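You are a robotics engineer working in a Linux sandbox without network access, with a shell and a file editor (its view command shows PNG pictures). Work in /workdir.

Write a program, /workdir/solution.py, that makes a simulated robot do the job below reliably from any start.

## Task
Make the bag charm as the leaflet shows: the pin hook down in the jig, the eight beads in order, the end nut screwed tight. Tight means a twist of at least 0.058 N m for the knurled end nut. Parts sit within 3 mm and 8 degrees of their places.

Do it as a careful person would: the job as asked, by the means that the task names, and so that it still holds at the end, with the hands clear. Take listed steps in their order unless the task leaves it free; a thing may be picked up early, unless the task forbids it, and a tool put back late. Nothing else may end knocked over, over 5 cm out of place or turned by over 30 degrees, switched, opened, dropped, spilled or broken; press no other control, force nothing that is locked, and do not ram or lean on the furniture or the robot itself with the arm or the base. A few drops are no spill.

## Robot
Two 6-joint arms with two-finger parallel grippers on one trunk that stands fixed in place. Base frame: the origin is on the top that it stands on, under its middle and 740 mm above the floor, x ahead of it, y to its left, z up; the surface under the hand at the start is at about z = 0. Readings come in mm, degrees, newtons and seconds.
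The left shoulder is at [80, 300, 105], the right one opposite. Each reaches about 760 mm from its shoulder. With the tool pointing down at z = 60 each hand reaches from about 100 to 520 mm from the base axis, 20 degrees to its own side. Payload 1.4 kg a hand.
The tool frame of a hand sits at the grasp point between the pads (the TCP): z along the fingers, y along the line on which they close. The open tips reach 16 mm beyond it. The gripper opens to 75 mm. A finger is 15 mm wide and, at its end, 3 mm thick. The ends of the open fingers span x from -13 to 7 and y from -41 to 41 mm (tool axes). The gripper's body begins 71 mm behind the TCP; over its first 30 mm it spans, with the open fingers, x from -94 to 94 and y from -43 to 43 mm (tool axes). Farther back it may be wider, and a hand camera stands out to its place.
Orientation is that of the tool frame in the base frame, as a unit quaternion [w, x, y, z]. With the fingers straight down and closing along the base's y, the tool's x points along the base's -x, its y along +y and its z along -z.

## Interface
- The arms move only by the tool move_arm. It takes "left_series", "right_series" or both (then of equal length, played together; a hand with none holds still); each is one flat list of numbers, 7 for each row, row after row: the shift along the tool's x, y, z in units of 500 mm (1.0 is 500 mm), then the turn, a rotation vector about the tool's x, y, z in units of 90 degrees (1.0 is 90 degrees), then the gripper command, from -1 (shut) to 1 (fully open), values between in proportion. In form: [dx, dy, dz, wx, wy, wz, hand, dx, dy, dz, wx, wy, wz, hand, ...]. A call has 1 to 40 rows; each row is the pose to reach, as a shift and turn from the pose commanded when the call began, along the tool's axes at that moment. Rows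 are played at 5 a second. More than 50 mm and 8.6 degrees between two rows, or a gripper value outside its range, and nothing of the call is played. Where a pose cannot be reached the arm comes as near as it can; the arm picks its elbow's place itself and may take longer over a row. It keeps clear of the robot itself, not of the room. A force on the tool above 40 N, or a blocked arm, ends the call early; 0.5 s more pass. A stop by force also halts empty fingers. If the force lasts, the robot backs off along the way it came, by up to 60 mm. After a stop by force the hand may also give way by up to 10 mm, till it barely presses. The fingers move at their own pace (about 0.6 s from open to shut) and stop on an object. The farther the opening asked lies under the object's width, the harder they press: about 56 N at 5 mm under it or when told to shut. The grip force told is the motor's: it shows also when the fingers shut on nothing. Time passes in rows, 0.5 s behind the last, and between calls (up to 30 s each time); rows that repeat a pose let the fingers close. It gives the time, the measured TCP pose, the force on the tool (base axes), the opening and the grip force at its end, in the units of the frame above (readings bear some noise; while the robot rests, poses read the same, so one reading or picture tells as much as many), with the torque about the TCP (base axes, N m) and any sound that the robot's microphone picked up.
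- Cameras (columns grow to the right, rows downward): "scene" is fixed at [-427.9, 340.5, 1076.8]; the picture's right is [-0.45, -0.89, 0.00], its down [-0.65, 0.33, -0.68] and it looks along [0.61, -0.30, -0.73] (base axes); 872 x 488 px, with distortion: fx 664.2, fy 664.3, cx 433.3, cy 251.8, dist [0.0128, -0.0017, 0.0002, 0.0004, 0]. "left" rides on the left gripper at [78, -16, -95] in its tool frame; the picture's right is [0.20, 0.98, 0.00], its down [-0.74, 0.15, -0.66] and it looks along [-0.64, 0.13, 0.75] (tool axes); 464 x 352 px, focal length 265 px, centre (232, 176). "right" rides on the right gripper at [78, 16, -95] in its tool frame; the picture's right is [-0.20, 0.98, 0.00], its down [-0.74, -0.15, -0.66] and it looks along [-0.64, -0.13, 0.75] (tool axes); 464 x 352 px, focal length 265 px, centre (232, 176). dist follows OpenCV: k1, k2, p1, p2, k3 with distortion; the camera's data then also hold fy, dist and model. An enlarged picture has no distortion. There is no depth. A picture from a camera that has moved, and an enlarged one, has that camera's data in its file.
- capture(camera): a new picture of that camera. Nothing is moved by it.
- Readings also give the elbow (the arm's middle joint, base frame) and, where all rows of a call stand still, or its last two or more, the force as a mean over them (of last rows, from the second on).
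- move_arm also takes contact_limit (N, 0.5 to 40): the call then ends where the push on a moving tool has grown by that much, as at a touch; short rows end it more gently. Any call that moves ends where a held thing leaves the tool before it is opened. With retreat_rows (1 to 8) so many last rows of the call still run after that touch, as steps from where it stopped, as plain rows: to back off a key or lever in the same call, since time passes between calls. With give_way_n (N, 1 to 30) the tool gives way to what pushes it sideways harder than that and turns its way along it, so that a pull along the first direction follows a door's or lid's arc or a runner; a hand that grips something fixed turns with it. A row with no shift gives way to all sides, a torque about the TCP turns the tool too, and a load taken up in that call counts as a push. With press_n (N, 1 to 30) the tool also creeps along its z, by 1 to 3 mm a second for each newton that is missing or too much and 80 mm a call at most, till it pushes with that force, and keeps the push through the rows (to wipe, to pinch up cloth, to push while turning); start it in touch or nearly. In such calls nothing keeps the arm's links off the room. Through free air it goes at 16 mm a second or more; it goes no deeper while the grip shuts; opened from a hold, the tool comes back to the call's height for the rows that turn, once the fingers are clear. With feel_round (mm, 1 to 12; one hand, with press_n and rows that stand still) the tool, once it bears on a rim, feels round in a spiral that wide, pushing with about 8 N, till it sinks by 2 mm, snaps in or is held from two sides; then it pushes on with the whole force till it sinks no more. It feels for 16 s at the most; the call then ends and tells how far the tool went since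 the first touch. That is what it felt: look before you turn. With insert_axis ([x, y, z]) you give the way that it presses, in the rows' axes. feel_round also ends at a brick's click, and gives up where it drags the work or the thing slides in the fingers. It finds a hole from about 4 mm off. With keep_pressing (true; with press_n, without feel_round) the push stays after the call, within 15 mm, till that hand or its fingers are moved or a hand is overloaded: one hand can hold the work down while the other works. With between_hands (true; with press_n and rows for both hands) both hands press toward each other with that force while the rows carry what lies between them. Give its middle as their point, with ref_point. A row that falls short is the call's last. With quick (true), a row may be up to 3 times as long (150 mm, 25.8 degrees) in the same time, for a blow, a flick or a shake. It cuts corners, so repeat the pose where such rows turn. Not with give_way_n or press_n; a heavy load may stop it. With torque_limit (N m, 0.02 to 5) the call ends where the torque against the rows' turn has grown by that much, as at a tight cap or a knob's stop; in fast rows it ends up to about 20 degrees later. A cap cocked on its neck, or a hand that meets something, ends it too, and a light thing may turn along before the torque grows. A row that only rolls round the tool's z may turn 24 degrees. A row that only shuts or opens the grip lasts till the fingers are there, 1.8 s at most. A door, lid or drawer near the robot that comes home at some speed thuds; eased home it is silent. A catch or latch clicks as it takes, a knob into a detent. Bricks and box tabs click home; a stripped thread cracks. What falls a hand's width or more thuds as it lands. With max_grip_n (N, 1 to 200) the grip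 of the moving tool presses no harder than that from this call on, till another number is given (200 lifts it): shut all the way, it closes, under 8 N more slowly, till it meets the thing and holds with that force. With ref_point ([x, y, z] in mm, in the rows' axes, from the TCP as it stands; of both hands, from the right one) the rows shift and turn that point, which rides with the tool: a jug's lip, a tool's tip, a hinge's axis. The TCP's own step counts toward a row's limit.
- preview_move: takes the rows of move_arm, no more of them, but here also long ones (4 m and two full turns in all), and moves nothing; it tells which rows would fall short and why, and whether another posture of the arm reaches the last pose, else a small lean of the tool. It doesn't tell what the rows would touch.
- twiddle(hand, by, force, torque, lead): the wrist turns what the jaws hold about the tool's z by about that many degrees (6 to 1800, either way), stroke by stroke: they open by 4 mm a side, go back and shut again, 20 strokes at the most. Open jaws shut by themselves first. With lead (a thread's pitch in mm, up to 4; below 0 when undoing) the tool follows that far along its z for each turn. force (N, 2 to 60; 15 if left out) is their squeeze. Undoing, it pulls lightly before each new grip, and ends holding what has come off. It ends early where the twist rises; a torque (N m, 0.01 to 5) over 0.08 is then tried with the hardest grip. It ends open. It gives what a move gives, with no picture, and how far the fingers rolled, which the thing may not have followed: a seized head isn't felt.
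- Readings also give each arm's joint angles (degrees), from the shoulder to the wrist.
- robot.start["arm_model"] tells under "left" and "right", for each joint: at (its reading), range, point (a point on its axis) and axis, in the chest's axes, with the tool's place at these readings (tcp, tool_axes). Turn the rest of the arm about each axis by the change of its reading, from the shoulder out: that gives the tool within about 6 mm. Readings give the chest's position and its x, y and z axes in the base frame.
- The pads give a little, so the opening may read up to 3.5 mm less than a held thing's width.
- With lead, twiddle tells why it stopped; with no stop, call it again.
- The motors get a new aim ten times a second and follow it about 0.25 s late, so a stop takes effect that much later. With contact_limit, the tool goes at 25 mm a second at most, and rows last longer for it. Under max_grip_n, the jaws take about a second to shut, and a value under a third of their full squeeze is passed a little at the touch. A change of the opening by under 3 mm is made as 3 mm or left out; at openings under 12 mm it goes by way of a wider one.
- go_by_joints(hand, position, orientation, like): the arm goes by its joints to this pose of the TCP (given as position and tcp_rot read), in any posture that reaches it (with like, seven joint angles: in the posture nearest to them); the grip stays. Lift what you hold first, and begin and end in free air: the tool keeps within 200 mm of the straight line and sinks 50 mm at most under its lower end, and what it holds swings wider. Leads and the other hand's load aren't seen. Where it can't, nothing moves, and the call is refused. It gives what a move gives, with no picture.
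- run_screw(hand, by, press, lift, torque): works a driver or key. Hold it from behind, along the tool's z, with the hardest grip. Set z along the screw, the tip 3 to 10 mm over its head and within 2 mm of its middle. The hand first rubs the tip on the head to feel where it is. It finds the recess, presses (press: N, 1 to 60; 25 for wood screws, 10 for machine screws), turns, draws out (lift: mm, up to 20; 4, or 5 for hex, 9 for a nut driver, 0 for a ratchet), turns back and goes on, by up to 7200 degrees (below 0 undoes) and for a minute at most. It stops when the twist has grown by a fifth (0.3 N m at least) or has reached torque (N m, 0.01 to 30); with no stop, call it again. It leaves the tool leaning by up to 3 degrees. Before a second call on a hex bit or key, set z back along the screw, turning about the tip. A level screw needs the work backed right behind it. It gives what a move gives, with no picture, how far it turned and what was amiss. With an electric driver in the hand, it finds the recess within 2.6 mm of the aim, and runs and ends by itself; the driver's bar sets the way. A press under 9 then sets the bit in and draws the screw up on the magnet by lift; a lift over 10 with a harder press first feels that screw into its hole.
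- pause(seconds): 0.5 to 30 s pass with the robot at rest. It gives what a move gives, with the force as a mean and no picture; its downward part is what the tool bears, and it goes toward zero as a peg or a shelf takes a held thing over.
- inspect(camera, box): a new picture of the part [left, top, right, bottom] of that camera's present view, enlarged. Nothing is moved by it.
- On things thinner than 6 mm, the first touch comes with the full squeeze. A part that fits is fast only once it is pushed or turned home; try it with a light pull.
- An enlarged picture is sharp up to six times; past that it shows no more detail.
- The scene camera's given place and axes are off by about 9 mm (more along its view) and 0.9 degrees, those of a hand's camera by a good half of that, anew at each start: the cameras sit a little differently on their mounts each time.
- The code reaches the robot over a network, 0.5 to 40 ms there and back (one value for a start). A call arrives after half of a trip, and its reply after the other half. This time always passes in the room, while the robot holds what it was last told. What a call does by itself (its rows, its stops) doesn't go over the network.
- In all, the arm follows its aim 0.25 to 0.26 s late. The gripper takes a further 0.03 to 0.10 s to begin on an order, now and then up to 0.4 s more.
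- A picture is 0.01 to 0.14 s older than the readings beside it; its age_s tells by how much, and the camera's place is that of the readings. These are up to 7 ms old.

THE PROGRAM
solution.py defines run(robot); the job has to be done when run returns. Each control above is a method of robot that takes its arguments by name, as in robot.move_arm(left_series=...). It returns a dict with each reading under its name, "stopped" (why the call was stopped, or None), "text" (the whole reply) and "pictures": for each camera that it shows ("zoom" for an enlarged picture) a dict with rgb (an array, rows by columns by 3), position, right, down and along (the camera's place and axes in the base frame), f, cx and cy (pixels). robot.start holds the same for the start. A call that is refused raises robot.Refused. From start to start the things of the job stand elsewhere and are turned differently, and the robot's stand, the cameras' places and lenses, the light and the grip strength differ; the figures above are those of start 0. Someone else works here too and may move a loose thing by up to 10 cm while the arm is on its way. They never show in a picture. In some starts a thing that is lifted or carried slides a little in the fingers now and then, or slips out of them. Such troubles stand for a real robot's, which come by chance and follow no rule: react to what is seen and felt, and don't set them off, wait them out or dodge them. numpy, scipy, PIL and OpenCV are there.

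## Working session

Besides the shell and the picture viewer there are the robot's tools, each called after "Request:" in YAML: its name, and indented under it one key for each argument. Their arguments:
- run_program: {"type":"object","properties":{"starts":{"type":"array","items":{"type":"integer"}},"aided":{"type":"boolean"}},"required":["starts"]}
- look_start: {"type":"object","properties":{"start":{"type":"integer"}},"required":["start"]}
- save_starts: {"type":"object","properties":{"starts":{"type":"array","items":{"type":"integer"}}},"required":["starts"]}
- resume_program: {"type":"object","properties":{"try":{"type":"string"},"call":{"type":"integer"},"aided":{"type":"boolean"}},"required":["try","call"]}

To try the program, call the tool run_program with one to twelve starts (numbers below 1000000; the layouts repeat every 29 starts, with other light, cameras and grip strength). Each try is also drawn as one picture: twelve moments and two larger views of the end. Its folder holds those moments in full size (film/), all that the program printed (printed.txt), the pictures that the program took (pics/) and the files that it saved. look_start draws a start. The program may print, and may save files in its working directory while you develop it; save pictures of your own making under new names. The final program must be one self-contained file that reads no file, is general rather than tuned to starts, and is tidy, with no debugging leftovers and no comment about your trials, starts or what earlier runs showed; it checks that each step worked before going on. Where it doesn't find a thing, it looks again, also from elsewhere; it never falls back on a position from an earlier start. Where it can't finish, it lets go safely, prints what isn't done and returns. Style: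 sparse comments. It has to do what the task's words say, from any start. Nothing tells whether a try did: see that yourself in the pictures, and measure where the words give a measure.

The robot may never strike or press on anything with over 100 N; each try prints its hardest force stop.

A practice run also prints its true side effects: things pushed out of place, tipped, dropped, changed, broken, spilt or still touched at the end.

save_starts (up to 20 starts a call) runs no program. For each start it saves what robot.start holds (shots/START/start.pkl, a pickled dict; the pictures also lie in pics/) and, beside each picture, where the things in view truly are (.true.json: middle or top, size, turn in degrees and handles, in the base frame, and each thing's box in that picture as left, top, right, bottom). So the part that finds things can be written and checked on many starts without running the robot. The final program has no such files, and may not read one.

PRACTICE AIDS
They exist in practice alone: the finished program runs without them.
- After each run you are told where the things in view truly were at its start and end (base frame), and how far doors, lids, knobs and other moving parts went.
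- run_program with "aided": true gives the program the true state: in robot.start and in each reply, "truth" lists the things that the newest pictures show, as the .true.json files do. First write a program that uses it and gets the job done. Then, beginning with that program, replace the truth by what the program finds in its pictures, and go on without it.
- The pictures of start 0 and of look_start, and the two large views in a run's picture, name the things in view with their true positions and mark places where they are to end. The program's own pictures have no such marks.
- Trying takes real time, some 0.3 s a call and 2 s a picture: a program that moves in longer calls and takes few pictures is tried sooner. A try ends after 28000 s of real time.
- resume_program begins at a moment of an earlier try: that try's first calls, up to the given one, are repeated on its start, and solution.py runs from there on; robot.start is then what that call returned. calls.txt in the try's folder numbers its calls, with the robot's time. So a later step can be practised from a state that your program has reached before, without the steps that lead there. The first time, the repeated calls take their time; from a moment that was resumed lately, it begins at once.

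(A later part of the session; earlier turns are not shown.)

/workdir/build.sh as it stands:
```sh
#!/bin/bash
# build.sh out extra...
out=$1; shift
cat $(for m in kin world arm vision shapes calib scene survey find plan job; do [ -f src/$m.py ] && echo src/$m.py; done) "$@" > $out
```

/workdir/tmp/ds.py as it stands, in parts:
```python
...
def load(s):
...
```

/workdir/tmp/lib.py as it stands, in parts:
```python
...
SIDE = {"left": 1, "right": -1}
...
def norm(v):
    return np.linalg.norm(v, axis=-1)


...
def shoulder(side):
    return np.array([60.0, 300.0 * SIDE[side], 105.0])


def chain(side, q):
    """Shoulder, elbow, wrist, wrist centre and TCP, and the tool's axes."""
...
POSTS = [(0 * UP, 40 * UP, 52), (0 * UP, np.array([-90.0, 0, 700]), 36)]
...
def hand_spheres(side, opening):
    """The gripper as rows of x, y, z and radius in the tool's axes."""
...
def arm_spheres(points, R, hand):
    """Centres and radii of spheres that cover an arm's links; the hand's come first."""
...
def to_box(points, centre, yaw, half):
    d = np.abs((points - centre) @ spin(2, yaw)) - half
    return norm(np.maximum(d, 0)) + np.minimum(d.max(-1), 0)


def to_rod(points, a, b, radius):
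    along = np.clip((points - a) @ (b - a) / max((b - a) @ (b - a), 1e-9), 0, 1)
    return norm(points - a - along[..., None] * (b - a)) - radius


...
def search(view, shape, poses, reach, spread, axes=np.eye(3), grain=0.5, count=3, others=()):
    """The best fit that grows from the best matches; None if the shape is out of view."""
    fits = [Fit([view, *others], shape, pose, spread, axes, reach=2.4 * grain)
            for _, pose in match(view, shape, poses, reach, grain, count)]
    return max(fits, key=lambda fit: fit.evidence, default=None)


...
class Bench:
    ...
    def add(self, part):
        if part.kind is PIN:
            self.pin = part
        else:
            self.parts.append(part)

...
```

```bash
cd /workdir; cat src/find.py; cat src/dev.py; cat tmp/lay.py tmp/t23.py
```

```text
# ---------------------------------------------------------- finding things

def resting_poses(kind, p):
    if kind.square:
        return upright_poses(kind, p)
    slants = [(0, 0)] + [(tilt, yaw) for tilt, step in ((25, 60), (50, 36), (70, 30)) for yaw in range(0, 360, step)]
    return [(p, spin(2, yaw * DEG) @ spin(1, tilt * DEG)) for tilt, yaw in slants + [(90, y) for y in range(0, 180, 15)]]


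def lowest(kind, pose):
    return pose[0][2] + (kind.shape.points @ pose[1][2]).min()


def levelled(kind, R):
    """The axes, set exactly upright or lying where they nearly are."""
    z = R[:, 2]
    if kind.square:
        z = R[:, np.abs(R[2]).argmax()]
    flat = min((np.sign(z[2]) * UP, unit(z * [1, 1, 0])), key=lambda way: -way @ z)
    return turn(np.cross(z, flat)) @ R if flat @ z > np.cos(6 * DEG) else R


def settle(bench, view, kind, pose):
    """Slides a pose along the line of sight until the part rests on what lies under it."""
    p, R = pose[0], levelled(kind, pose[1])
    ray = unit(p - view.eye)
    options = {level: p + ray * (level - lowest(kind, (p, R))) / ray[2] for level in (0, REST_TOP, BOARD_TOP, JIG_TOP)}
    level = min(options, key=lambda z: norm(options[z] - p) + 40 * (bench.ground(options[z]) != z))
    return options[level], R


def has_colour(view, kind, pose):
    """Whether what shows inside the part's outline is coloured like it."""
    p, R = pose
    rim = trace(outline(p + kind.shape.points @ R.T, view.eye), 2.0)[0]
    points = np.concatenate([p + share * (rim - p) for share in (0.25, 0.5, 0.7, 0.85)])
    points = points[view.inside(view.project(points)) & ~view.covered(points)]
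    if len(points) < 10:
        return False
    colours = sample(view.colours(), view.project(points))
    if kind.name == "nut":
        return all(bead_coloured(colours, name).mean() < 0.25 for name in ("teal", "purple", "orange", "pink", "green", "gold"))
    if kind.name == "white":
        return (is_tint(colours, "grey", 0.25) & (colours[:, 0] > 0)).mean() > 0.35
    return bead_coloured(colours, kind.name).mean() > (0.1 if kind.name == "gold" else 0.25)


def is_shown(view, kind, fit):
    least = {"nut": 0.41, "white": 0.4, "gold": 0.33}.get(kind.name, 0.25)
    return fit.score > least and fit.shown > 0.5 and fit.one_sided < 0.55 and has_colour(view, kind, fit.pose)


def recognise(bench, view, kind, place, reach):
    """The pose of a resting part near a place, or None."""
    grain = max(0.5, 1.2 * view.depth(place) / view.f)
    poses = resting_poses(kind, place)
    matches = match(view, kind.shape, poses[:1], reach, grain) + match(view, kind.shape, poses[1:], reach, grain, 5)
    fits = [Fit([view], kind.shape, pose, [6, 6, 6, 0.25, 0.25, 0.25], reach=2.4 * grain) for _, pose in matches]
    fits = [fit for fit in fits if is_shown(view, kind, fit) and -12 < lowest(kind, fit.pose) - bench.ground(fit.p) < 14]
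    if not fits:
        return None
    return settle(bench, view, kind, max(fits, key=lambda fit: fit.evidence + 5 * (abs(fit.R[2, 2]) > 0.99)).pose)


def hole_contrast(view, part, direction):
    """How much the middle of a part's face differs from the rest of that face."""
    face, axes = part.p + direction * part.kind.height / 2, axes_along(direction)
    colours = view.colours()
    core, rest = (sample(colours, view.project(face + np.concatenate([ring(r, 0, 16) for r in radii]) @ axes.T))
                  for radii in ((0.6, 1.3, 2.0), (4.0, 5.0)))
    return float(np.percentile(norm(core - np.median(rest, 0)), 70) - np.median(norm(rest - np.median(rest, 0))))


def find_hole(bench, part, view):
    """Turns the nut's or the cube's axes so that the hole opens at its lower end."""
    x, y, z = part.R.T
    faces = sorted([x, y, z, -x, -y, -z] if part.kind.square else [z, -z], key=lambda face: -face[2])
    for _ in range(4):
        for face in list(faces):
            centre = part.p + face * part.kind.height / 2
            if (face @ unit(view.eye - centre) > 0.3 and bench.sight(view.eye, centre, [], [part], 3.0) > 0.15
                    and not view.covered(centre[None])[0]):
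                holed = hole_contrast(view, part, face) > 0.2
                faces = [face] if holed else [f for f in faces if f @ face < 0.5 and (f @ face > -0.5 or not part.kind.square)]
                if all(abs(f @ faces[0]) > 0.5 for f in faces) and len(faces) < (3 if part.kind.square else 2):
                    across = min((x, y, z), key=lambda axis: abs(axis @ faces[0]))
                    part.R = np.c_[across, np.cross(-faces[0], across), -faces[0]]
                    return
        open_faces = [f for f in faces if f[2] > -0.5]
        face = max(open_faces or faces, key=lambda f: bench.sight(part.p + 200 * unit(f + UP), part.p + 8 * f, [], [part], 3.0))
        arm = bench.look(part.p + 8 * face, lambda way: 2 * np.minimum(way @ face, 0.7), without=[part], skip=3.0)
        view = bench.close_up(arm, part.p, 22)
        fit = search(view, part.kind.shape, [part.pose], 8, [4, 4, 4, 0.03, 0.03, 0.03])
        if fit:
            view.slide(part.p - fit.p)
    raise Trouble(f"the hole of the {part.kind.name} part was not seen")


def slanting(tried):
    """The merit of looking down at half a right angle, from another side than before."""
    return lambda way: -2 * np.abs(way[:, 2] - 0.7) - sum(np.maximum(way @ other - 0.6, 0) * 3 for other in tried)


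def examine(bench, part):
    """Looks at a resting part from near and corrects its pose; tells whether it is there."""
    tried = []
    for _ in range(2):
        view = bench.close_up(bench.look(part.p, slanting(tried), without=[part]), part.p, 28)
        tried.append(unit(view.eye - part.p))
        pose = recognise(bench, view, part.kind, part.p, 12)
        if pose:
            part.p, part.R = pose
            if part.kind.square or part.kind.name == "nut":
                find_hole(bench, part, view)
            return True
    return False


def candidates(bench, kind, views, near):
    """Places where the views show something that may be this part and is not yet accounted for."""
    masks = [bench.hidden(view) for view in views]
    blobs = np.reshape([view.on_level(uv, 12) for view, mask in zip(views, masks)
                        for name, uv, _ in colour_blobs(view, mask) if name == kind.name], (-1, 3))
    blobs = [np.median(blobs[members], 0) for members in clusters(blobs, 15, 6)] if len(blobs) else []
    spots = list(Mosaic(views, masks, 13).spots(120))
    x, y = grid([-64, -21, 21, 64], [-40, 0, 40])
    cells = [place for p, R in bench.boards for place in p + np.c_[x, y, 0 * x + 19] @ R.T]
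    things, fresh = [part.p for part in bench.parts], []
    for place in blobs + spots + cells:
        above = place[None] * [1, 1, 0] + 20 * UP
        if (all(norm(place[:2] - p[:2]) > 15 for p in things) and min(norm(place - shoulder(side)) for side in SIDE) < 740
                and bench.distance(above, bench.parts + bench.boards)[0] > 2):
            things.append(place)
            fresh.append(place)
    if near is not None:
        fresh.sort(key=lambda place: norm(place[:2] - near[:2]) > 130)
    return fresh[:12] + [place for place in fresh[12:] if bench.ground(place) == BOARD_TOP or kind.name == "nut"][:30]


def hunt(bench, kind, views, near, moves):
    """Checks the candidates in close-ups, first from the scene camera, then from up to moves places of an arm."""
    places = candidates(bench, kind, views, near)
    for move in range(moves + 1):
        if not places:
            break
        try:
            camera = bench.look(places[0], slanting([]), (240, 300, 370), skip=15.0) if move else bench.scene
        except Trouble:
            places.pop(0)
            continue
        whole = bench.zoom(camera, (0, 0), 1)
        hidden, checked = bench.hidden(whole), [0]
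        for number, place in enumerate(places):
            uv = whole.project(place)
            if whole.inside(uv, 25) and not hidden[int(uv[1]), int(uv[0])] and (not move or norm(place - whole.eye) < 400):
                checked.append(number)
                pose = recognise(bench, bench.close_up(camera, place, 40), kind, place, 24)
                if pose and all(norm(pose[0] - part.p) > 12 for part in bench.parts):
                    bench.parts.append(Part(kind, pose))
                    return bench.parts[-1]
        places = [place for number, place in enumerate(places) if not move or number not in checked]
    return None


def fresh_views(bench, near):
    """Yields ever wider sets of views: around the place where a thing was lost, then of the whole table."""
    if near is None:
        yield bench.views
    else:
        views = []
        for _ in range(3):
            arm = bench.look(near, slanting([unit(view.eye - near) for view in views]), (300, 370), skip=30.0)
            views.append(bench.capture(arm))
        yield views
    for poses in (OUTSKIRTS, SURVEY + OUTSKIRTS):
        views = list(look_round(bench, poses))
        yield views + scene_tiles(bench)


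def find_part(bench, kind, near=None):
    for views in fresh_views(bench, near):
        part = hunt(bench, kind, views, near, 5)
        if part:
            return part
    raise Trouble(f"a {kind.name} part was not found")


def lay_pin(bench, view, pose):
    """The pose of a pin that shows like this and rests on its rest or on the ground."""
    p, R = pose
    uv = view.project(np.array([p, p + PIN_TIP * R[:, 2]]))
    ends = view.on_level(uv, PIN_RESTING)
    if bench.rest is None or to_fixture(ends.mean(0) * [1, 1, 0], bench.rest, REST_BOXES[:1]) > 0:
        ends = np.array([view.on_level(at, bench.ground(view.on_level(at, 10)) + r) for at, r in zip(uv, (6, 1.3))])
    return ends[0], turn(np.cross(R[:, 2], unit(ends[1] - ends[0]))) @ R


def lying_pin(middle, way, roll=0.0):
    return middle - 60 * way, np.c_[UP, np.cross(way, UP), way] @ spin(2, roll)


def rolled(views, pose):
    """The fit of the hook at that turn about the pin's length at which it shows best."""
    p, R = pose
    fits = [Fit(views, HOOK, (p, R @ spin(2, roll * DEG)), [0.3] * 3 + [0.005, 0.005, 0.04], R, reach=0.8)
            for roll in range(-90, 90, 10)]
    return max(fits, key=lambda fit: fit.score)


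def examine_pin(bench, middle, way):
    """Looks for the pin about a place, along a direction either way; notes its pose and tells whether it is there."""
    tried = []
    for _ in range(2):
        arm = bench.look(middle, lambda ways: slanting(tried)(ways) - np.abs(ways @ way), (300, 370), [bench.pin], 12.0)
        whole = bench.close_up(arm, middle, 120)
        tried.append(unit(whole.eye - middle))
        poses = [lying_pin(middle, spin(2, yaw * DEG) @ way * sense, roll)
                 for yaw in np.arange(-6, 7, 1.5) for sense in (-1, 1) for roll in (0, np.pi / 2)]
        fit = search(whole, PIN.shape, poses, 40, [6, 6, 6, 0.05, 0.05, 0.05], grain=0.7, count=5)
        if fit is None:
            continue
        p, R = lay_pin(bench, whole, fit.pose)
        arm = bench.look(p, lambda ways: slanting([])(ways) - 2 * np.abs(ways @ R[:, 2] + 0.4), without=[bench.pin], skip=12.0)
        near = bench.close_up(arm, p, 36)
        fit = search(near, SHANK, [(p, R)], 12, [3, 3, 3, 0.003, 0.01, 0.01], R[:, [2, 0, 1]])
        hook = fit and rolled([near], fit.pose)
        if hook and min(hook.score, fit.score) > 0.25:
            bench.pin = Pin(lay_pin(bench, near, hook.pose))
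            return True
    return False


def streaks(bench, views):
    """The middles and directions of thin straight streaks on the table, the plainest first."""
    found = []
    for view in views:
        mosaic = Mosaic([view], [bench.hidden(view)], 4)
        odd = mosaic.oddness() * cv2.erode(mosaic.seen.astype(np.uint8), np.ones((5, 5)))
        free = to_fixture(mosaic.places, bench.jig, JIG_BOXES) > 10
        found += mosaic.rectangles(odd * free, np.array([60, 2.6]), 3)
    lines = []
    for score, (p, R) in sorted(found, key=lambda line: -line[0]):
        if score > 0.04 and all(norm(across(p - q, way)) > 15 or abs(R[:, 0] @ way) < 0.98 for q, way in lines):
            lines.append((p + 4 * UP, R[:, 0]))
    return lines


def find_pin(bench, near=None):
    if bench.pin is not None:
        near = bench.pin.at(60)
        if examine_pin(bench, near, unit(bench.pin.R[:, 2] * [1, 1, 0])):
            return
    elif near is None and bench.rest is not None:
        near = bench.rest[0] + PIN_RESTING * UP
        if examine_pin(bench, near, bench.rest[1][:, 0]):
            return
    bench.pin = None
    for views in fresh_views(bench, near):
        if any(examine_pin(bench, *line) for line in streaks(bench, views)[:4]):
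            return
    raise Trouble("the pin was not found")


# ---- development helpers
import pickle, time, traceback, base64, zlib, sys, os
np.set_printoptions(precision=2, suppress=True, linewidth=200)
LOG = []
OUT = open('out.txt', 'w', buffering=1)
T0 = time.time()
CALLS = [0]
def say(*a): print('%4.0f c%d' % (time.time() - T0, CALLS[0]), *a, file=OUT)
def caller(skip=('make_view', 'logged_view', 'zoom', 'close_up', 'capture', '<listcomp>', '<genexpr>', 'caller')):
    f = sys._getframe(1)
    while f.f_code.co_name in skip: f = f.f_back
    return f.f_code.co_name
_make_view = Bench.make_view
def logged_view(self, camera, picture):
    v = _make_view(self, camera, picture); tag = caller()
    v.entry = dict(tag=tag, side=v.camera.side, png=cv2.imencode('.jpg' if tag == 'gather_views' else '.png', v.rgb)[1], f=v.f, centre=v.centre, joints=v.joints, table=v.table, call=CALLS[0],
                   hands=[(a.side, q, o) for a, q, o in v.hands], marks={}, n=len(LOG))
    LOG.append(v.entry); return v
Bench.make_view = logged_view
def mark(views, shape, fit):
    for v in views:
        if hasattr(v, 'entry'):
            uv = seen_edges(v, shape, fit.pose)[1]; old = v.entry['marks'].get(id(shape))
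            if old is None or len(views) > 1 or fit.evidence >= old[2]: v.entry['marks'][id(shape)] = (uv.astype(np.float32), fit.score, fit.evidence if len(views) == 1 else 1e9)
_fit = Fit.__init__
def logged_fit(self, views, shape, *a, **k):
    _fit(self, views, shape, *a, **k); mark(views, shape, self)
Fit.__init__ = logged_fit
def state(b):
    return dict(errors=[c.errors for c in b.cameras], leaflet=b.leaflet, doubt=b.leaflet_doubt, boards=b.boards, jig=b.jig, rest=b.rest, more=dict(clutter=b.clutter, tight=b.tight), tables=b.tables,
                parts=[(p.kind.name, p.p, p.R) for p in b.parts], flags=[{k: v for k, v in vars(p).items() if k not in ('kind', 'p', 'R')} for p in b.parts],
                pin=None if b.pin is None else b.pin.pose, pinflags=None if b.pin is None else {k: v for k, v in vars(b.pin).items() if k not in ('kind', 'p', 'R')},
                arms={s: (a.aim, a.grip, a.reading and {k: v for k, v in a.reading.items() if k not in ('pictures', 'truth')}) for s, a in b.arms.items()}, call=CALLS[0])
POINTS = []
def checkpoint(b, name): POINTS.append((name, pickle.loads(pickle.dumps(state(b))))); say('checkpoint', name)
def dump(b, **k):
    pickle.dump(dict(log=LOG, start={k: v for k, v in b.robot.start.items() if k != 'truth'}, state=state(b), points=POINTS, **k), open('log.pkl', 'wb'))
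TRUTH = []
class Proxy:
    def __init__(self, robot, start=None):
        self.real, self.start, self.Refused = robot, start or robot.start, robot.Refused
    def __getattr__(self, name):
        def call(**k):
            CALLS[0] += 1
            r = getattr(self.real, name)(**k)
            if r.get('truth'): TRUTH[:] = r['truth']
            odd = [l for l in r.get('text', '').split('\n') if l.strip() and not l.startswith(('time', 'left_', 'right_', 'chest', 'left joints', 'right joints'))]
            if odd and name not in ('inspect', 'capture'): say('   TEXT', name, ' | '.join(odd)[:500])
            return r
        return call
def brief(x):
    if isinstance(x, Part): return '%s@%s z%s' % (x.kind.name if x.kind else 'pin', x.p.round(1), x.R[:, 2].round(2))
    if isinstance(x, Kind): return x.name
    if isinstance(x, Arm): return x.side
    if isinstance(x, Fit): return 'fit(%s z%s s%.2f e%.0f sh%.2f)' % (x.p.round(1), x.R[:, 2].round(2), x.score, x.evidence, x.shown)
    if isinstance(x, View): return 'v%d' % x.entry['n'] if hasattr(x, 'entry') else 'view'
    if isinstance(x, np.ndarray): return str(x.round(2)) if x.size < 8 else 'arr'
    if isinstance(x, (str, bool, int, type(None))): return str(x)
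    if isinstance(x, float): return '%.2f' % x
    if isinstance(x, (list, tuple)): return '(' + ','.join(map(brief, x[:4])) + ')' if len(x) < 5 else '[%d]' % len(x)
    if type(x).__name__ == 'Grasp': return 'grasp(%s hp%s axis%s open%.0f)' % (x.arm.side, x.p.round(1), x.R[:, 2].round(2), x.opening)
    return ''
DEPTH = [0]
def trace_calls(*names):
    def wrap_(fn):
        def traced(*a, **k):
            DEPTH[0] += 1; pad = ' ' * DEPTH[0]; head = fn.__name__ + '(' + ' '.join(filter(None, map(brief, a))) + ')'
            try: r = fn(*a, **k); say(pad + head, '->', brief(r)); return r
            except Trouble as e: say(pad + head, 'TROUBLE', e); raise
            except Exception as e: say(pad + head, 'TROUBLE BUG', traceback.format_exc()[-900:]); raise
            finally: DEPTH[0] -= 1
        return traced
    for n in names:
        if '.' in n: c, m = n.split('.'); setattr(globals()[c], m, wrap_(getattr(globals()[c], m)))
        else: globals()[n] = wrap_(globals()[n])
STRAYS = []
_play = Arm.play
def logged_play(self, joints, *a, **k):
    why = _play(self, joints, *a, **k); p, R = self.read_pose()
    off, ang = norm(p - self.aim[0]), norm(rotvec(R.T @ self.aim[1])) / DEG
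    if (off > 8 or ang > 2.5) and STRAYS.append(0) is None and len(STRAYS) < 12: say('   STRAYED %s %.1f mm %.1f deg rows %d' % (self.side, off, ang, len(joints)), self.joints / DEG, self.aimed_joints / DEG)
    return why
Arm.play = logged_play
def restore(b, S):
    for c, e in zip(b.cameras, S['errors']): c.errors = e
    b.leaflet, b.leaflet_doubt, b.boards, b.jig, b.rest, b.tables = [S[k] for k in ('leaflet', 'doubt', 'boards', 'jig', 'rest', 'tables')]
    b.parts = [Part(KINDS[k], (p, R)) for k, p, R in S['parts']]
    for p, f in zip(b.parts, S['flags']): vars(p).update(f)
    b.pin = None if S['pin'] is None else Pin(S['pin'])
    if b.pin: vars(b.pin).update(S['pinflags'])
    for s, a in b.arms.items(): a.aim, a.grip, a.reading = S['arms'][s]
    vars(b).update(S.get('more', {}))
def dev_bench(robot):
    if 'RESUME' not in globals(): return Bench(Proxy(robot))
    D = pickle.loads(zlib.decompress(base64.b64decode(RESUME)))
    for p in D['start']['pictures'].values(): p['rgb'] = np.zeros(p['rgb'], np.uint8)
    b = Bench(Proxy(robot, D['start'])); restore(b, D['state']); CALLS[0] = D['state']['call']
    for a in b.arms.values():
        a.reading = robot.start if 'left_position' in robot.start else a.reading
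        if a.strayed(6): a.aim = a.read_pose()
    return b
from ds import *
JIGS={0:(233,-47,135),1:(180,-50),2:(280,50),3:(280,150),4:(280,150),5:(280,100),6:(280,-50),7:(280,-50),8:(180,-100),9:(180,0),10:(280,50),11:(350,-20,0),12:(180,50),13:(280,150),14:(230,0),15:(280,150),16:(180,-50),17:(280,50),18:(280,50),19:(280,100),20:(280,150),21:(280,50),22:(280,50),23:(280,-50),24:(305,-191,135),25:(280,150),26:(280,0),27:(280,0),28:(180,50)}
def allthings(s):
    T=[]
    for c in ('scene','left','right'):
        for t in json.load(open(f'/workdir/shots/{s}/pics/000_{c}.true.json'))['things']:
            if not any(u['name']==t['name'] and u['centre']==t['centre'] for u in T): T.append(t)
    return T
def layout(s):
    start=pickle.load(open(f'/workdir/shots/{s}/start.pkl','rb')); b=Bench(types.SimpleNamespace(start=start)); T=allthings(s)
    get=lambda n:[t for t in T if t['name']==n]
    P=lambda t:(np.array(t['centre'])*[1,1,0],spin(2,t['yaw']*DEG))
    b.boards=[P(t) for t in get('bead board')]
    pin=get('charm pin')[0]; way=spin(2,(pin['yaw']-90)*DEG)@X
    b.pin=Pin((np.array(pin['centre'])*[1,1,0]+21.5*UP-59.35*way,np.c_[UP,np.cross(way,UP),way]@spin(2,17*DEG)))
    b.rest=(b.pin.at(63.5)*[1,1,0],spin(2,(pin['yaw']-90)*DEG))
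    b.leaflet=find_leaflet([b.make_view(b.scene,start['pictures']['scene'])])[0]; b.leaflet_doubt=15
    if get('leaflet'):
        t=get('leaflet')[0]; R=spin(2,t['yaw']*DEG); b.leaflet=(np.array(t['centre'])*[1,1,0]-R@Y*67,t['yaw']*DEG)
    b.clutter=np.full(Mosaic.SHAPE,500.,np.float32)
    for k,c,tilt,yaw in truth(s): b.parts.append(Part(KINDS[k],(c,spin(2,yaw*DEG)@spin(1,tilt*DEG))))
    j=JIGS[s]+(90,); b.jig=(np.array([j[0],j[1],0.]),spin(2,j[2]*DEG))
    return b,T
from lay import *
def tell(g):
    if g is None: return 'NONE'
    p,R=g.tool(*g.part.pose); 
    z=g.p[2] if g.part.kind is not PIN else -g.p@g.R[:,2]
    return '%s t%.0f/%.0f z%.0f o%.0f'%(g.arm.side[0],np.degrees(np.arctan2(-R[2,0],-R[2,2])),np.degrees(np.arcsin(R[2,1])),z,g.opening-g.width)
for s in map(int,sys.argv[1:]):
    b,T=layout(s); t=time.time(); out=[]
    def do(part,goal):
        g=plan(b,part,goal)
        if g is None:
            G=onto_table(b,part); g=plan(b,part,G,True); r=g and G(g)
            out.append('%s STAGE %s -> %s'%(part.kind.name,tell(g),r and (r[1][:,2],r[3])))
            if part.kind is PIN and r:
                way=r[1][:,2]; b.pin=Pin(lying_pin(r[3]+60*way-4.5*UP,unit(way*[1,1,0]),np.pi/2)); out.append('then '+tell(plan(b,b.pin,goal)))
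        else: r=goal(g); out.append('%s %s'%(part.kind.name[:2],tell(g))+' d%.0f'%(r[3][2]-seat))
    seat=33.5; do(b.pin,into_jig(b)); t1=time.time()-t
    b.pin=Pin((b.jig[0]+JIG_TOP*UP,b.jig[1])); top=COLLAR
    for n in ORDER+['nut']:
        k=KINDS[n]; c=[p for p in b.parts if p.kind is k and not p.placed]; part=c[0] if c else None
        seat=33.5+top+k.height/2
        if part: do(part,onto_thread(b,b.pin.at(top+NUT_RESTS+5.5)) if k is NUT else onto_pin(b,k,top+k.height/2+2))
        else: part=Part(k,(0,0)); b.parts.append(part)
        part.p,part.R,part.placed=b.pin.at(top+k.height/2),b.pin.R,True; top+=k.height
    print(s,'%.0f/%.0fs'%(t1,time.time()-t),' | '.join(out),flush=True)
```

```bash
cd /workdir/tmp; export OMP_NUM_THREADS=1 OPENBLAS_NUM_THREADS=1; python - <<'E'
import pickle,re,collections,numpy as np
D=pickle.load(open('../runs/023_start5/guard.pkl','rb'))
print(D['joints'])
c=collections.Counter()
for side,place,h,t,path,text in D['data']:
    c[re.sub(r'[\d.,-]+ ?','#',text).replace('##','#')[:400].replace('####','#')]+=1
seen=set()
for side,place,h,t,path,text in D['data']:
    k=re.sub(r'#+','#',re.sub(r'[\d.,-]+ ?','#',text))
    if k not in seen: seen.add(k); print(side,place,h,t,len(path),text[:700]); print()
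E
```

```text
{'left': array([ 1.0390994 , -0.33610914,  1.81279226,  1.40771412, -0.00577952,
       -0.00294771]), 'right': array([-1.0450216 , -0.34887462,  1.83937706,  1.39210188,  0.00421051,
        0.00448101])}
right [126.  272.    4.5] 30 45 18 right hand would fall short: row 8, 9, 10, 11, 12, 13, 14, 15, 16, 17, 18 (row 8: the arm would meet the other arm; short by 33.0 mm and 3.0 degrees; no clear posture reaches the last pose from here)

right [126.  272.    4.5] 75 45 18 right hand would fall short: row 12, 13, 14, 15, 16, 17, 18 (row 12: the arm would meet the robot's body; short by 32.0 mm and 0.0 degrees; no clear posture reaches the last pose from here)

right [126.  272.    4.5] 120 30 18 right hand would fall short: row 8, 11, 12, 13, 14, 15, 16, 17, 18 (row 8: joint 4 at its end (1 is at the shoulder); short by 115.0 mm and 275.0 degrees; no clear posture reaches the last pose from here)

left [126.  272.    4.5] -165 -30 17 left hand would fall short: row 4, 5, 6, 7, 8, 9, 10, 11, 12, 13, 14, 15, 16, 17 (row 4: the arm would meet the robot's body; short by 10.0 mm and 7.0 degrees; no clear posture reaches the last pose from here)

left [126.  272.    4.5] -120 -45 18 left hand would fall short: row 6, 7, 8, 9, 10, 11, 12, 13, 14, 15, 16, 17, 18 (row 6: joint 4 at its end (1 is at the shoulder); short by 15.0 mm and 12.0 degrees; no clear posture reaches the last pose from here)

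left [126.  272.    4.5] -60 -45 17 left hand would fall short: row 8, 10, 11, 12, 13, 14, 15, 16, 17 (row 8: the arm would meet the robot's body; short by 9.0 mm and 7.0 degrees; no clear posture reaches the last pose from here; it does with the tool turned by [11.0, 24.0, 15.0] degrees about the base axes)

left [126.  272.    4.5] -45 -45 17 left hand would fall short: row 8 (row 8: joint 4 at its end (1 is at the shoulder); short by 11.0 mm and 7.0 degrees; no clear posture reaches the last pose from here; it does with the tool turned by [-7.0, 7.0, 11.0] degrees about the base axes)

left [126.  272.    4.5] -30 -45 17 left hand would fall short: row 8 (row 8: joint 4 at its end (1 is at the shoulder); short by 23.0 mm and 12.0 degrees; another posture of the arm reaches the last pose)

left [126.  272.    4.5] 15 -45 17 left hand would fall short: row 8 (row 8: the arm would meet the robot's body; short by 9.0 mm and 3.0 degrees; another posture of the arm reaches the last pose)

left [126. 206.   9.] -75 -30 17 every row is in reach

left [  91.  -178.     4.5] -120 15 18 left hand would fall short: row 10, 11, 12, 13, 14, 15, 16, 17, 18 (row 10: the arm would meet the other arm; short by 28.0 mm and 2.0 degrees; no clear posture reaches the last pose from here; it does with the tool turned by [-7.0, -13.0, 4.0] degrees about the base axes)

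left [  91.  -178.     4.5] -90 15 18 left hand would fall short: row 10, 11, 12, 13, 14, 15, 16, 17, 18 (row 10: the arm would meet the other arm; short by 22.0 mm and 2.0 degrees; no clear posture reaches the last pose from here)
```

```bash
cd /workdir/tmp; export OMP_NUM_THREADS=1 OPENBLAS_NUM_THREADS=1; python - <<'E'
import pickle,re,collections,numpy as np
D=pickle.load(open('../runs/023_start5/guard.pkl','rb'))
for side,place,h,t,path,text in D['data']:
    m=re.search(r'row ([\d, ]+) \(',text)
    rows=[int(x)-len(path) for x in m[1].replace(',',' ').split()] if m else []
    if 0 not in rows: print(side,place,h,t,rows,np.degrees(path[-1]).round(0))
E
python - <<'E'
import json
for s in (5,):
  for c in ('scene','left','right'):
    for t in json.load(open(f'/workdir/shots/{s}/pics/000_{c}.true.json'))['things']: print(c,t['name'],t.get('centre'),t.get('size'),t.get('yaw'),t.get('tilt'))
E
```

```text
left [126.  272.    4.5] -45 -45 [-9] [-38.  23. 132.  70.  -5.   5.]
left [126.  272.    4.5] -30 -45 [-9] [-28.  23. 131.  71.  -2.   2.]
left [126.  272.    4.5] -15 -45 [-9] [-17.  23. 131.  71.   2.  -2.]
left [126.  272.    4.5] 0 -45 [-9] [ -7.  23. 132.  70.   5.  -5.]
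left [126.  272.    4.5] 15 -45 [-9] [  3.  21. 134.  69.   8.  -8.]
left [126.  272.    4.5] 15 -30 [-12, -11, -10, -9] [  2.   4. 141.  65.   7. -12.]
left [126.  272.    4.5] 15 -15 [-11, -10, -9, -8] [ -2. -15. 148.  62.   4. -16.]
left [126.  272.    4.5] 30 -45 [-9, -8] [ 14.  20. 137.  68.  11. -11.]
left [126.  272.    4.5] 30 -30 [-12, -11, -10, -9] [ 12.   2. 143.  64.   9. -16.]
left [126.  272.    4.5] 45 -45 [-12, -11, -10, -9, -8] [ 25.  17. 140.  66.  14. -14.]
left [126. 206.   9.] -90 -45 [-11, -10, -9, -8, -7] [-75.  27. 123.  74. -10.  10.]
left [126. 206.   9.] -75 -30 [] [-66.  13. 129.  68.  -5.   8.]
left [126. 206.   9.] -60 -30 [] [-58.  14. 128.  68.  -1.   2.]
left [126. 206.   9.] -45 -30 [] [-50.  13. 128.  68.   2.  -4.]
left [126. 206.   9.] -45 -15 [-11, -10] [-51.  -3. 137.  61.   1.  -5.]
left [126. 206.   9.] -30 -30 [] [-42.  12. 129.  68.   6. -10.]
left [126. 206.   9.] -30 -15 [-11, -10] [-44.  -4. 138.  61.   4. -13.]
left [126. 206.   9.] -30 0 [-10, -9] [-48. -22. 146.  57.   0. -18.]
left [126. 206.   9.] -15 -45 [-11, -10, -9, -8] [-32.  26. 124.  73.  12. -12.]
left [126. 206.   9.] -15 -30 [-13, -12, -11, -10, -9, -8] [-34.  10. 132.  67.   9. -16.]
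left [126. 206.   9.] -15 -15 [-11, -10] [-37.  -6. 139.  61.   6. -22.]
left [126. 206.   9.] -15 0 [-11, -10, -9, -8] [-44. -24. 147.  57.   0. -29.]
left [126. 206.   9.] 0 -45 [-10, -9] [-23.  24. 128.  71.  16. -16.]
left [126. 206.   9.] 0 -30 [-12, -11, -10, -9, -8] [-26.   8. 135.  65.  12. -23.]
left [126. 206.   9.] 0 -15 [-10, -9] [-31.  -9. 142.  60.   8. -30.]
left [126. 206.   9.] 15 -45 [] [-13.  20. 133.  68.  20. -21.]
left [126. 206.   9.] 15 -30 [-11, -10, -9] [-18.   4. 139.  63.  16. -29.]
left [126. 206.   9.] 15 -15 [-11, -10, -9, -8] [-25. -13. 145.  60.  10. -39.]
left [126. 206.   9.] 30 -45 [-12, -11, -10, -9, -8] [ -4.  16. 139.  65.  23. -25.]
left [126. 206.   9.] 30 -30 [-11, -10, -9] [ -9.  -1. 144.  61.  18. -35.]
left [126. 206.   9.] 45 -45 [-11, -10, -9] [  6.  11. 145.  62.  26. -30.]
left [  91.  -178.     4.5] -150 45 [-11] [-75.  39.  82.  44.  43.  69.]
left [  91.  -178.     4.5] -135 30 [-10] [-81.  37.  81.  43.  24.  50.]
left [  91.  -178.     4.5] -135 45 [-10] [-76.  31.  96.  25.  37.  49.]
left [  91.  -178.     4.5] -120 30 [-10, -7] [-83.  33.  87.  35.  18.  34.]
left [  91.  -178.     4.5] -120 45 [-10, -7] [-79.  26. 106.  11.  28.  32.]
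left [  91.  -178.     4.5] -105 30 [] [-84.  31.  91.  29.  10.  18.]
left [  91.  -178.     4.5] -105 45 [] [-82.  23. 112.   3.  16.  17.]
left [  91.  -178.     4.5] -90 45 [] [-85.  22. 114.  -1.   3.   3.]
left [  91.  -178.     4.5] 15 -45 [] [-67.  58.  63.  68.  44. -79.]
left [  91.  -178.     4.5] 15 -30 [] [-71.  52.  64.  66.  30. -85.]
left [  91.  -178.     4.5] 15 -15 [] [-75.  49.  63.  68.  15. -90.]
left [  91.  -178.     4.5] 30 -45 [] [ -67.   44.   89.   41.   45. -100.]
left [  91.  -178.     4.5] 30 -30 [] [ -71.   41.   84.   49.   29. -102.]
left [  91.  -178.     4.5] 30 -15 [] [ -76.   42.   76.   58.   14. -106.]
left [  91.  -178.     4.5] 30 0 [] [ -81.   46.   64.   70.    0. -111.]
scene charm pin [430.0, -129.0, 22.0] [18.0, 12.0, 174.0] 5.0 90
scene gold disc bead [126.0, 272.0, 5.0] [19.0, 19.0, 9.0] 5.0 0
scene teal barrel bead [142.0, 105.0, 10.0] [18.0, 18.0, 20.0] 15.0 0
scene white round bead [99.0, -86.0, 9.0] [21.0, 21.0, 18.0] 12.0 0
scene large orange bead [354.0, 90.0, 12.0] [26.0, 26.0, 23.0] 102.0 0
scene white round bead [441.0, 193.0, 9.0] [21.0, 21.0, 18.0] -86.0 0
scene purple cube bead [126.0, 206.0, 9.0] [17.0, 17.0, 17.0] 173.0 0
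scene teal barrel bead [416.0, 369.0, 8.0] [18.0, 18.0, 20.0] -160.0 88
scene gold disc bead [466.0, 84.0, 5.0] [19.0, 19.0, 9.0] -43.0 0
scene knurled end nut [182.0, 62.0, 8.0] [15.0, 15.0, 15.0] 160.0 0
scene bead board [331.0, 329.0, 8.0] [170.0, 120.0, 16.0] -89.0 0
scene green cube bead [360.0, 384.0, 19.0] [17.0, 17.0, 17.0] -89.0 0
scene black barrel bead [301.0, 329.0, 20.0] [18.0, 18.0, 20.0] -89.0 0
scene pin rest [431.0, -132.0, 13.0] [130.0, 40.0, 25.0] -85.0 0
scene pink round bead [335.0, -90.0, 19.0] [21.0, 21.0, 18.0] -90.0 0
scene bead board [305.0, -90.0, 8.0] [170.0, 120.0, 16.0] -90.0 0
left charm pin [430.0, -129.0, 22.0] [18.0, 12.0, 174.0] 5.0 90
left gold disc bead [126.0, 272.0, 5.0] [19.0, 19.0, 9.0] 5.0 0
left teal barrel bead [142.0, 105.0, 10.0] [18.0, 18.0, 20.0] 15.0 0
left white round bead [99.0, -86.0, 9.0] [21.0, 21.0, 18.0] 12.0 0
left large orange bead [354.0, 90.0, 12.0] [26.0, 26.0, 23.0] 102.0 0
left white round bead [441.0, 193.0, 9.0] [21.0, 21.0, 18.0] -86.0 0
left purple cube bead [126.0, 206.0, 9.0] [17.0, 17.0, 17.0] 173.0 0
left teal barrel bead [416.0, 369.0, 8.0] [18.0, 18.0, 20.0] -160.0 88
left gold disc bead [466.0, 84.0, 5.0] [19.0, 19.0, 9.0] -43.0 0
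left knurled end nut [182.0, 62.0, 8.0] [15.0, 15.0, 15.0] 160.0 0
left bead board [331.0, 329.0, 8.0] [170.0, 120.0, 16.0] -89.0 0
left green cube bead [360.0, 384.0, 19.0] [17.0, 17.0, 17.0] -89.0 0
left black barrel bead [301.0, 329.0, 20.0] [18.0, 18.0, 20.0] -89.0 0
left pin rest [431.0, -132.0, 13.0] [130.0, 40.0, 25.0] -85.0 0
left pink round bead [335.0, -90.0, 19.0] [21.0, 21.0, 18.0] -90.0 0
left bead board [305.0, -90.0, 8.0] [170.0, 120.0, 16.0] -90.0 0
right charm pin [430.0, -129.0, 22.0] [18.0, 12.0, 174.0] 5.0 90
right gold disc bead [126.0, 272.0, 5.0] [19.0, 19.0, 9.0] 5.0 0
right teal barrel bead [142.0, 105.0, 10.0] [18.0, 18.0, 20.0] 15.0 0
right white round bead [99.0, -86.0, 9.0] [21.0, 21.0, 18.0] 12.0 0
right large orange bead [354.0, 90.0, 12.0] [26.0, 26.0, 23.0] 102.0 0
right white round bead [441.0, 193.0, 9.0] [21.0, 21.0, 18.0] -86.0 0
right purple cube bead [126.0, 206.0, 9.0] [17.0, 17.0, 17.0] 173.0 0
right teal barrel bead [416.0, 369.0, 8.0] [18.0, 18.0, 20.0] -160.0 88
right gold disc bead [466.0, 84.0, 5.0] [19.0, 19.0, 9.0] -43.0 0
right knurled end nut [182.0, 62.0, 8.0] [15.0, 15.0, 15.0] 160.0 0
right bead board [331.0, 329.0, 8.0] [170.0, 120.0, 16.0] -89.0 0
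right green cube bead [360.0, 384.0, 19.0] [17.0, 17.0, 17.0] -89.0 0
right black barrel bead [301.0, 329.0, 20.0] [18.0, 18.0, 20.0] -89.0 0
right pin rest [431.0, -132.0, 13.0] [130.0, 40.0, 25.0] -85.0 0
right pink round bead [335.0, -90.0, 19.0] [21.0, 21.0, 18.0] -90.0 0
right bead board [305.0, -90.0, 8.0] [170.0, 120.0, 16.0] -90.0 0
```

Request:
look_start:
  start: 5

```text
time: 0.0
left_position: [398.6, 297.7, 132.0]
left_tcp_rot: [0.002, -0.002, 1.0, -0.003]
left_force: [0.3, -0.1, -0.7]
left_torque: [0.01, -0.04, -0.03]
left_opening: 75.0
left_finger_force: 0.0
left_joint angles: [0.2, 24.9, 0.0, 72.4, 82.5, 89.7, 0.4]
left_elbow: [191.0, 299.2, 344.1]
right_position: [397.2, -297.9, 131.3]
right_tcp_rot: [-0.002, 0.001, 1.0, 0.001]
right_force: [0.5, -0.1, 1.3]
right_torque: [0.0, 0.01, 0.0]
right_opening: 75.0
right_finger_force: 0.1
right_joint angles: [0.2, 24.9, 0.0, 72.6, 82.6, 89.9, 0.3]
right_elbow: [191.0, -299.2, 343.8]
chest position: [0.1, -0.2, 105.0]
chest axes: [[1.0, 0.0, 0.0], [0.0, 1.0, 0.0], [0.0, 0.0, 1.0]]
pictures: runs/024_start5/pics/000_scene.png, runs/024_start5/pics/000_right.png, runs/024_start5/pics/000_left.png
```

View /workdir/runs/024_start5/pics/000_scene.png

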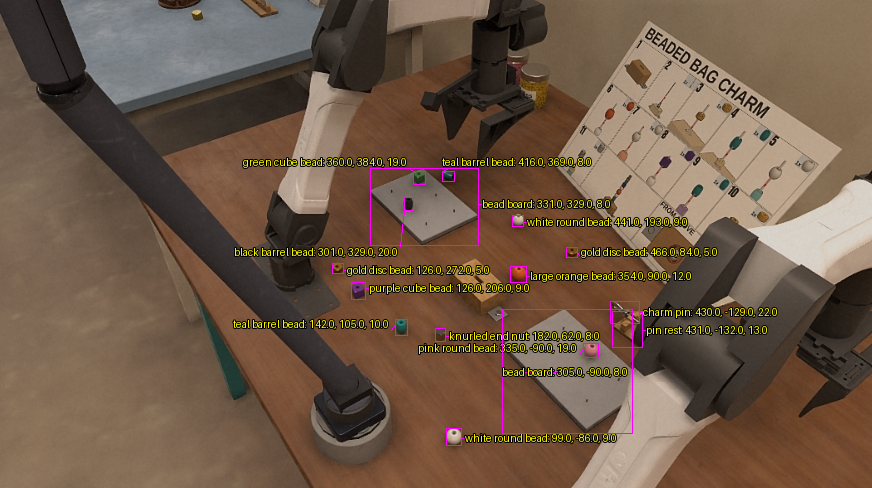

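```bash
cd /workdir; export OMP_NUM_THREADS=1 OPENBLAS_NUM_THREADS=1; ./build.sh tmp/lib.py; cd tmp; cat > t50.py <<'E'
from lib import *
import pickle,re
np.set_printoptions(precision=0,suppress=True,linewidth=200)
D=pickle.load(open('../runs/023_start5/guard.pkl','rb'))
def terms(side,q,opening=28):
    centres,radii=arm_spheres(*chain(side,q),hand_spheres(side,opening))
    hand,reach=centres[:-10],radii[:-10]
    fing=np.arange(len(reach))<48
    out=[min((to_rod(centres,*post)-radii).min() for post in POSTS[:2])]
    pl=np.min([to_box(hand,shoulder(s)*[1,1,0],0.,np.array([37,102,20])) for s in SIDE],0)-reach
    po=np.min([to_rod(hand,*post) for post in POSTS[2:]],0)-reach
    up=(norm(hand[:,None]-centres[-3:])-radii[-3:]).min(-1)-reach
    out+=[pl[fing].min(),pl[~fing].min(),po[fing].min(),po[~fing].min(),up.min()]
    return out
good,bad,last=[],[],[]
for side,place,h,t,path,text in D['data']:
    m=re.search(r'row ([\d, ]+) \(',text)
    rows=[int(x)-1 for x in m[1].replace(',',' ').split()] if m else []
    for i,q in enumerate(path):
        if i not in rows: good.append(terms(side,q)+[h,t,i-len(path)+1])
        elif i==rows[0] and 'body' in text: bad.append(terms(side,q)+[h,t,i-len(path)+1,float(re.search(r'short by ([\d.]+)',text)[1])])
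        elif i==len(path)-1 and side=='left' and place[1]>0: last.append(terms(side,q)+[h,t,place[1]])
good,bad,last=map(np.array,(good,bad,last))
print('mast plateF plateH postF postH upper')
print('good min',good[:,:6].min(0),'p2',np.percentile(good[:,:6],2,axis=0))
for k in range(6): print(k,good[np.argsort(good[:,k])[:4]])
lim=good[:,:6].min(0)
print('bad unexplained'); print(bad[(bad[:,:6]>lim).all(1)])
print('last unexplained'); print(last[(last[:,:6]>lim).all(1)])
print(len(bad),len(last))
E
python t50.py
```

```text
mast plateF plateH postF postH upper
good min [-62.   2.  63.   7.  -1.  -9.] p2 [21.  9. 79. 19. 23.  1.]
0 [[-62.  50. 125.  71.  90. 209. -15.  45.  -7.]
 [-60. 102. 170.  90. 130. 205. -15.  45.  -8.]
 [-48. 202. 249. 158. 217. 197. -15.  45. -10.]
 [-47. 153. 208. 119. 172. 201. -15.  45.  -9.]]
1 [[  62.    2.   68.   50.    7.  216.   30.    0.    0.]
 [  86.    2.   68.   55.   31.  219.   15.  -15.    0.]
 [  60.    2.   74.   46.   35.  233. -135.   30.    0.]
 [  62.    2.   73.   50.    8.  216.   30.    0.   -1.]]
2 [[239.  15.  63.   7.  35.  19.  45. -45.   0.]
 [185.  15.  63.  16.  30.  -5. -45. -45.   0.]
 [183.  15.  66.  29.  39.  56.  45. -45.   0.]
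 [243.  18.  67.   9.  38.  19.  45. -45.  -1.]]
3 [[239.  15.  63.   7.  35.  19.  45. -45.   0.]
 [226.  18.  76.   9.  20.  19.  30. -30.   0.]
 [243.  18.  67.   9.  38.  19.  45. -45.  -1.]
 [236.  18.  78.   9.  37.  15.  30. -45.   0.]]
4 [[157.  17.  82.  26.  -1.  33. -30.  15.  -4.]
 [202.  21.  79.  11.  -1.  17.  15. -15.   0.]
 [205.  22.  84.  12.   2.  14.  15. -15.  -1.]
 [152.  16.  77.  49.   2.  34. -30.   0.   0.]]
5 [[180.  74. 139.  15.  20.  -9. -45.  15.  -8.]
 [212.  37. 109.  37.  34.  -8. -30. -30.  -5.]
 [229.  76. 160.  18.  39.  -7. -15.   0.  -7.]
 [224. 102. 155.  20.  34.  -7. -75.  15. -12.]]
bad unexplained
[[ 37.  17.  79. ...  45.  -6.  32.]
 [ 60.  21.  84. ...  45.  -6.  32.]
 [ 81.  28.  89. ...  45.  -6.  22.]
 ...
 [-18. 214. 284. ...  30. -10.  36.]
 [-54. 195. 251. ...  45. -10.  77.]
 [-46.  22.  88. ...  45.  -6.  27.]]
last unexplained
[[ 207.   18.   76.   19.    2.   -8.  -30.  -30.  272.]
 [ 217.   21.   85.   19.    6.   -3.  -15.  -30.  272.]
 [ 226.   25.   92.   15.   11.    3.    0.  -30.  272.]
 [ 196.   17.   74.    8.   11.   28.   30.  -15.  272.]
 [ 128.   10.   71.    9.    2.   50. -180.    0.  206.]
 [ 113.    7.   71.   20.   15.   57. -165.    0.  206.]
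 [ 104.    5.   71.   27.   22.   64. -150.    0.  206.]
 [ 134.   10.   75.   26.   22.   62. -150.   15.  206.]
 [ 103.    4.   71.   28.   26.   71. -135.    0.  206.]
 [ 136.    8.   73.   25.   20.   64. -135.   15.  206.]
 [  76.    2.   64.   42.   26.   36. -120.  -15.  206.]
 [ 106.    5.   71.   32.   27.   56. -120.    0.  206.]
 [ 140.    8.   72.   24.   18.   65. -120.   15.  206.]
 [ 172.   10.   68.   19.   12.   54. -120.   30.  206.]
 [  51.    7.   64.   52.   35.   17. -105.  -30.  206.]
 [  73.    8.   67.   50.   15.   23. -105.  -15.  206.]
 [ 103.    8.   71.   37.    6.   37. -105.    0.  206.]
 [ 135.    9.   68.   25.   11.   59. -105.   15.  206.]
 [  63.   10.   69.   55.   36.   12.  -90.  -30.  206.]
 [  81.   10.   69.   55.    8.   13.  -90.  -15.  206.]
 [  98.   11.   72.   58.    4.    7.  -75.  -15.  206.]
 [ 121.   12.   76.   62.    7.    8.  -60.  -15.  206.]
 [ 140.   24.   80.   35.   37.   71.    0.    0.  206.]
 [ 123.   20.   77.   31.   30.   74.   15.    0.  206.]
 [ 102.   16.   66.   24.   19.   65.   15.   15.  206.]
 [ 144.   17.   78.   31.   34.   73.   30.  -15.  206.]
 [ 112.   16.   75.   27.   24.   69.   30.    0.  206.]
 [  83.   13.   71.   26.   22.   63.   30.   15.  206.]
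 [ 178.   15.   69.   26.   29.   71.   45.  -30.  206.]
 [ 143.   14.   72.   25.   22.   66.   45.  -15.  206.]
 [ 107.   13.   73.   25.   21.   62.   45.    0.  206.]
 [  73.   10.   71.   25.   22.   62.   45.   15.  206.]
 [ 146.   12.   66.   17.   12.   54.   60.  -15.  206.]
 [ 110.   11.   72.   16.   12.   55.   60.    0.  206.]]
139 155
```

```bash
cd /workdir; grep -n "out of reach" runs/0{13,17,21,22}_start*/out.txt | cut -c1-330 | head -20; ls tmp/t4*.py; grep -l leeway tmp/t*.py
```

```text
runs/022_start19/out.txt:301: 877 c711    TEXT move_arm left hand out of reach, approached as far as the arm can: row 1 (row 1: the arm would meet the robot's body; short by 3.0 mm and 0.0 degrees)
runs/022_start19/out.txt:321: 904 c730    TEXT move_arm left hand out of reach, approached as far as the arm can: row 1 (row 1: the arm would meet the robot's body; short by 3.0 mm and 0.0 degrees)
runs/022_start19/out.txt:341: 931 c747    TEXT move_arm left hand out of reach, approached as far as the arm can: row 2 (row 2: the arm would meet the robot's body; short by 3.0 mm and 0.0 degrees)
runs/022_start19/out.txt:361: 957 c766    TEXT move_arm left hand out of reach, approached as far as the arm can: row 2 (row 2: the arm would meet the robot's body; short by 6.0 mm and 0.0 degrees)
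runs/022_start9/out.txt:305: 608 c492    TEXT move_arm left hand out of reach, approached as far as the arm can: row 15 (row 15: the arm would meet the other arm; short by 6.0 mm and 4.0 degrees)
runs/022_start9/out.txt:310: 609 c493    TEXT move_arm left hand out of reach, approached as far as the arm can: row 2 (row 2: the arm would meet the other arm; short by 18.0 mm and 9.0 degrees)
tmp/t4.py
tmp/t40.py
tmp/t41.py
tmp/t42.py
tmp/t43.py
tmp/t44.py
tmp/t45.py
tmp/t44.py
```

```bash
cd /workdir; cat tmp/t44.py; sed -n 288,304p runs/022_start19/out.txt | cut -c1-220; sed -n 355,362p runs/022_start19/out.txt | cut -c1-220; ls runs/022_start19 | head -20; sed -n 711,712p runs/022_start19/calls.txt | cut -c1-300
```

```text
from ds import *
b,V=load3('022_9','thread8')
L,Rr=b.arms['left'],b.arms['right']
print(L.joints/DEG,Rr.joints/DEG)
def play(self,joints,*a,**k):
    for i,q in enumerate(joints):
        c,r=coarse_spheres('left',q); o,s=coarse_spheres('right',Rr.joints)
        d=norm(c[:,None]-o)-s-r[:,None]; i0,j0=np.unravel_index(d.argmin(),d.shape)
        print(i+1,(q/DEG).round(),'%.0f'%d.min(),i0-len(c),j0-len(o),c[i0].round(),r[i0],o[j0].round(),s[j0],'lee %.0f'%leeway(L,q,Rr))
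    raise SystemExit
Arm.play=play
g=[p for p in b.parts if p.kind.name=='gold' and not p.placed][0]
examine(b,g)
 859 c696   spot_held(v409 grasp(left hp[-3.7  2.4 13.6] axis[-0.52 -0.01 -0.85] open33) ([281.71 103.32 162.73],arr)) -> fit([279.2 102.6 163.7] z[-0.02  0.03  1.  ] s0.55 e38 sh0.91)
 859 c696  beside_pin(grasp(left hp[-3.7  2.4 13.6] axis[-0.52 -0.01 -0.85] open33)) -> False
 863 c697       go left [270.8 106.1 162.2] err [-0.1 -1.2  0.1] F [0.8, -0.3, 1.2] open 15.6
 866 c700  confirm(teal@[280.1 101.2 151.5] z[-0. -0.  1.]) -> fit([280.3 101.3 151.7] z[ 0.   -0.01  1.  ] s0.66 e60 sh1.00)
 867 c701 TRUTH charm [280 100  93] y-90 t0 | purple [280  99 133] y-86 t0
 867 c701 checkpoint thread8
 867 c701 STEP thread gold
 869 c703  examine(gold@[  93.9 -176.9    4.5] z[0. 0. 1.]) -> True
 870 c703  plan(gold@[  93.8 -177.5    4.5] z[0. 0. 1.]) -> grasp(left hp[ 1.4  0.  14.8] axis[-0.5   0.   -0.87] open34)
 872 c704   park(right [-1.36  0.6   1.3   0.95  0.45  1.05]) -> None
 875 c706   refit(gold@[  93.8 -177.5    4.5] z[0. 0. 1.] (v412)) -> None
 877 c709       go left [  99.5 -169.8   31. ] err [ 1.  -0.4 -0.1] F [-0.1, 2.2, 0.6] open 33.5
 877 c710   refit(gold@[  88.9 -178.6    4.5] z[-0. -0.  1.] (v412,v413)) -> None
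 877 c711    TEXT move_arm left hand out of reach, approached as far as the arm can: row 1 (row 1: the arm would meet the robot's body; short by 3.0 mm and 0.0 degrees)
 877 c711  take(grasp(left hp[ 1.4  0.  14.8] axis[-0.5   0.   -0.87] open34)) TROUBLE the arm fell short of a pose
 877 c711 MISHAP thread the arm fell short of a pose
 877 c711 STEP traced
 947 c758  examine(gold@[  89.7 -176.7    6.5] z[-0. -0.  1.]) -> True
 948 c758  plan(gold@[  94.  -177.6    4.5] z[0. 0. 1.]) -> grasp(left hp[ 1.4  0.  14.8] axis[-0.5   0.   -0.87] open34)
 950 c759   park(right [-1.37  0.56  1.37  0.87  0.42  0.91]) -> None
 954 c761   refit(gold@[  94.  -177.6    4.5] z[0. 0. 1.] (v427)) -> None
 956 c764       go left [ 100.2 -168.5   31. ] err [ 0.5 -0.1 -1. ] F [0.2, -0.8, -0.8] open 33.9
 956 c765   refit(gold@[  90.8 -178.4    4.5] z[-0. -0.  1.] (v427,v428)) -> None
 957 c766    TEXT move_arm left hand out of reach, approached as far as the arm can: row 2 (row 2: the arm would meet the robot's body; short by 6.0 mm and 0.0 degrees)
 957 c766  take(grasp(left hp[ 1.4  0.  14.8] axis[-0.5   0.   -0.87] open34)) TROUBLE the arm fell short of a pose
calls.txt
film
film.png
log.pkl
out.txt
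pics
printed.txt
solution.py
711 750.8 s move_arm
712 752.2 s move_arm
```

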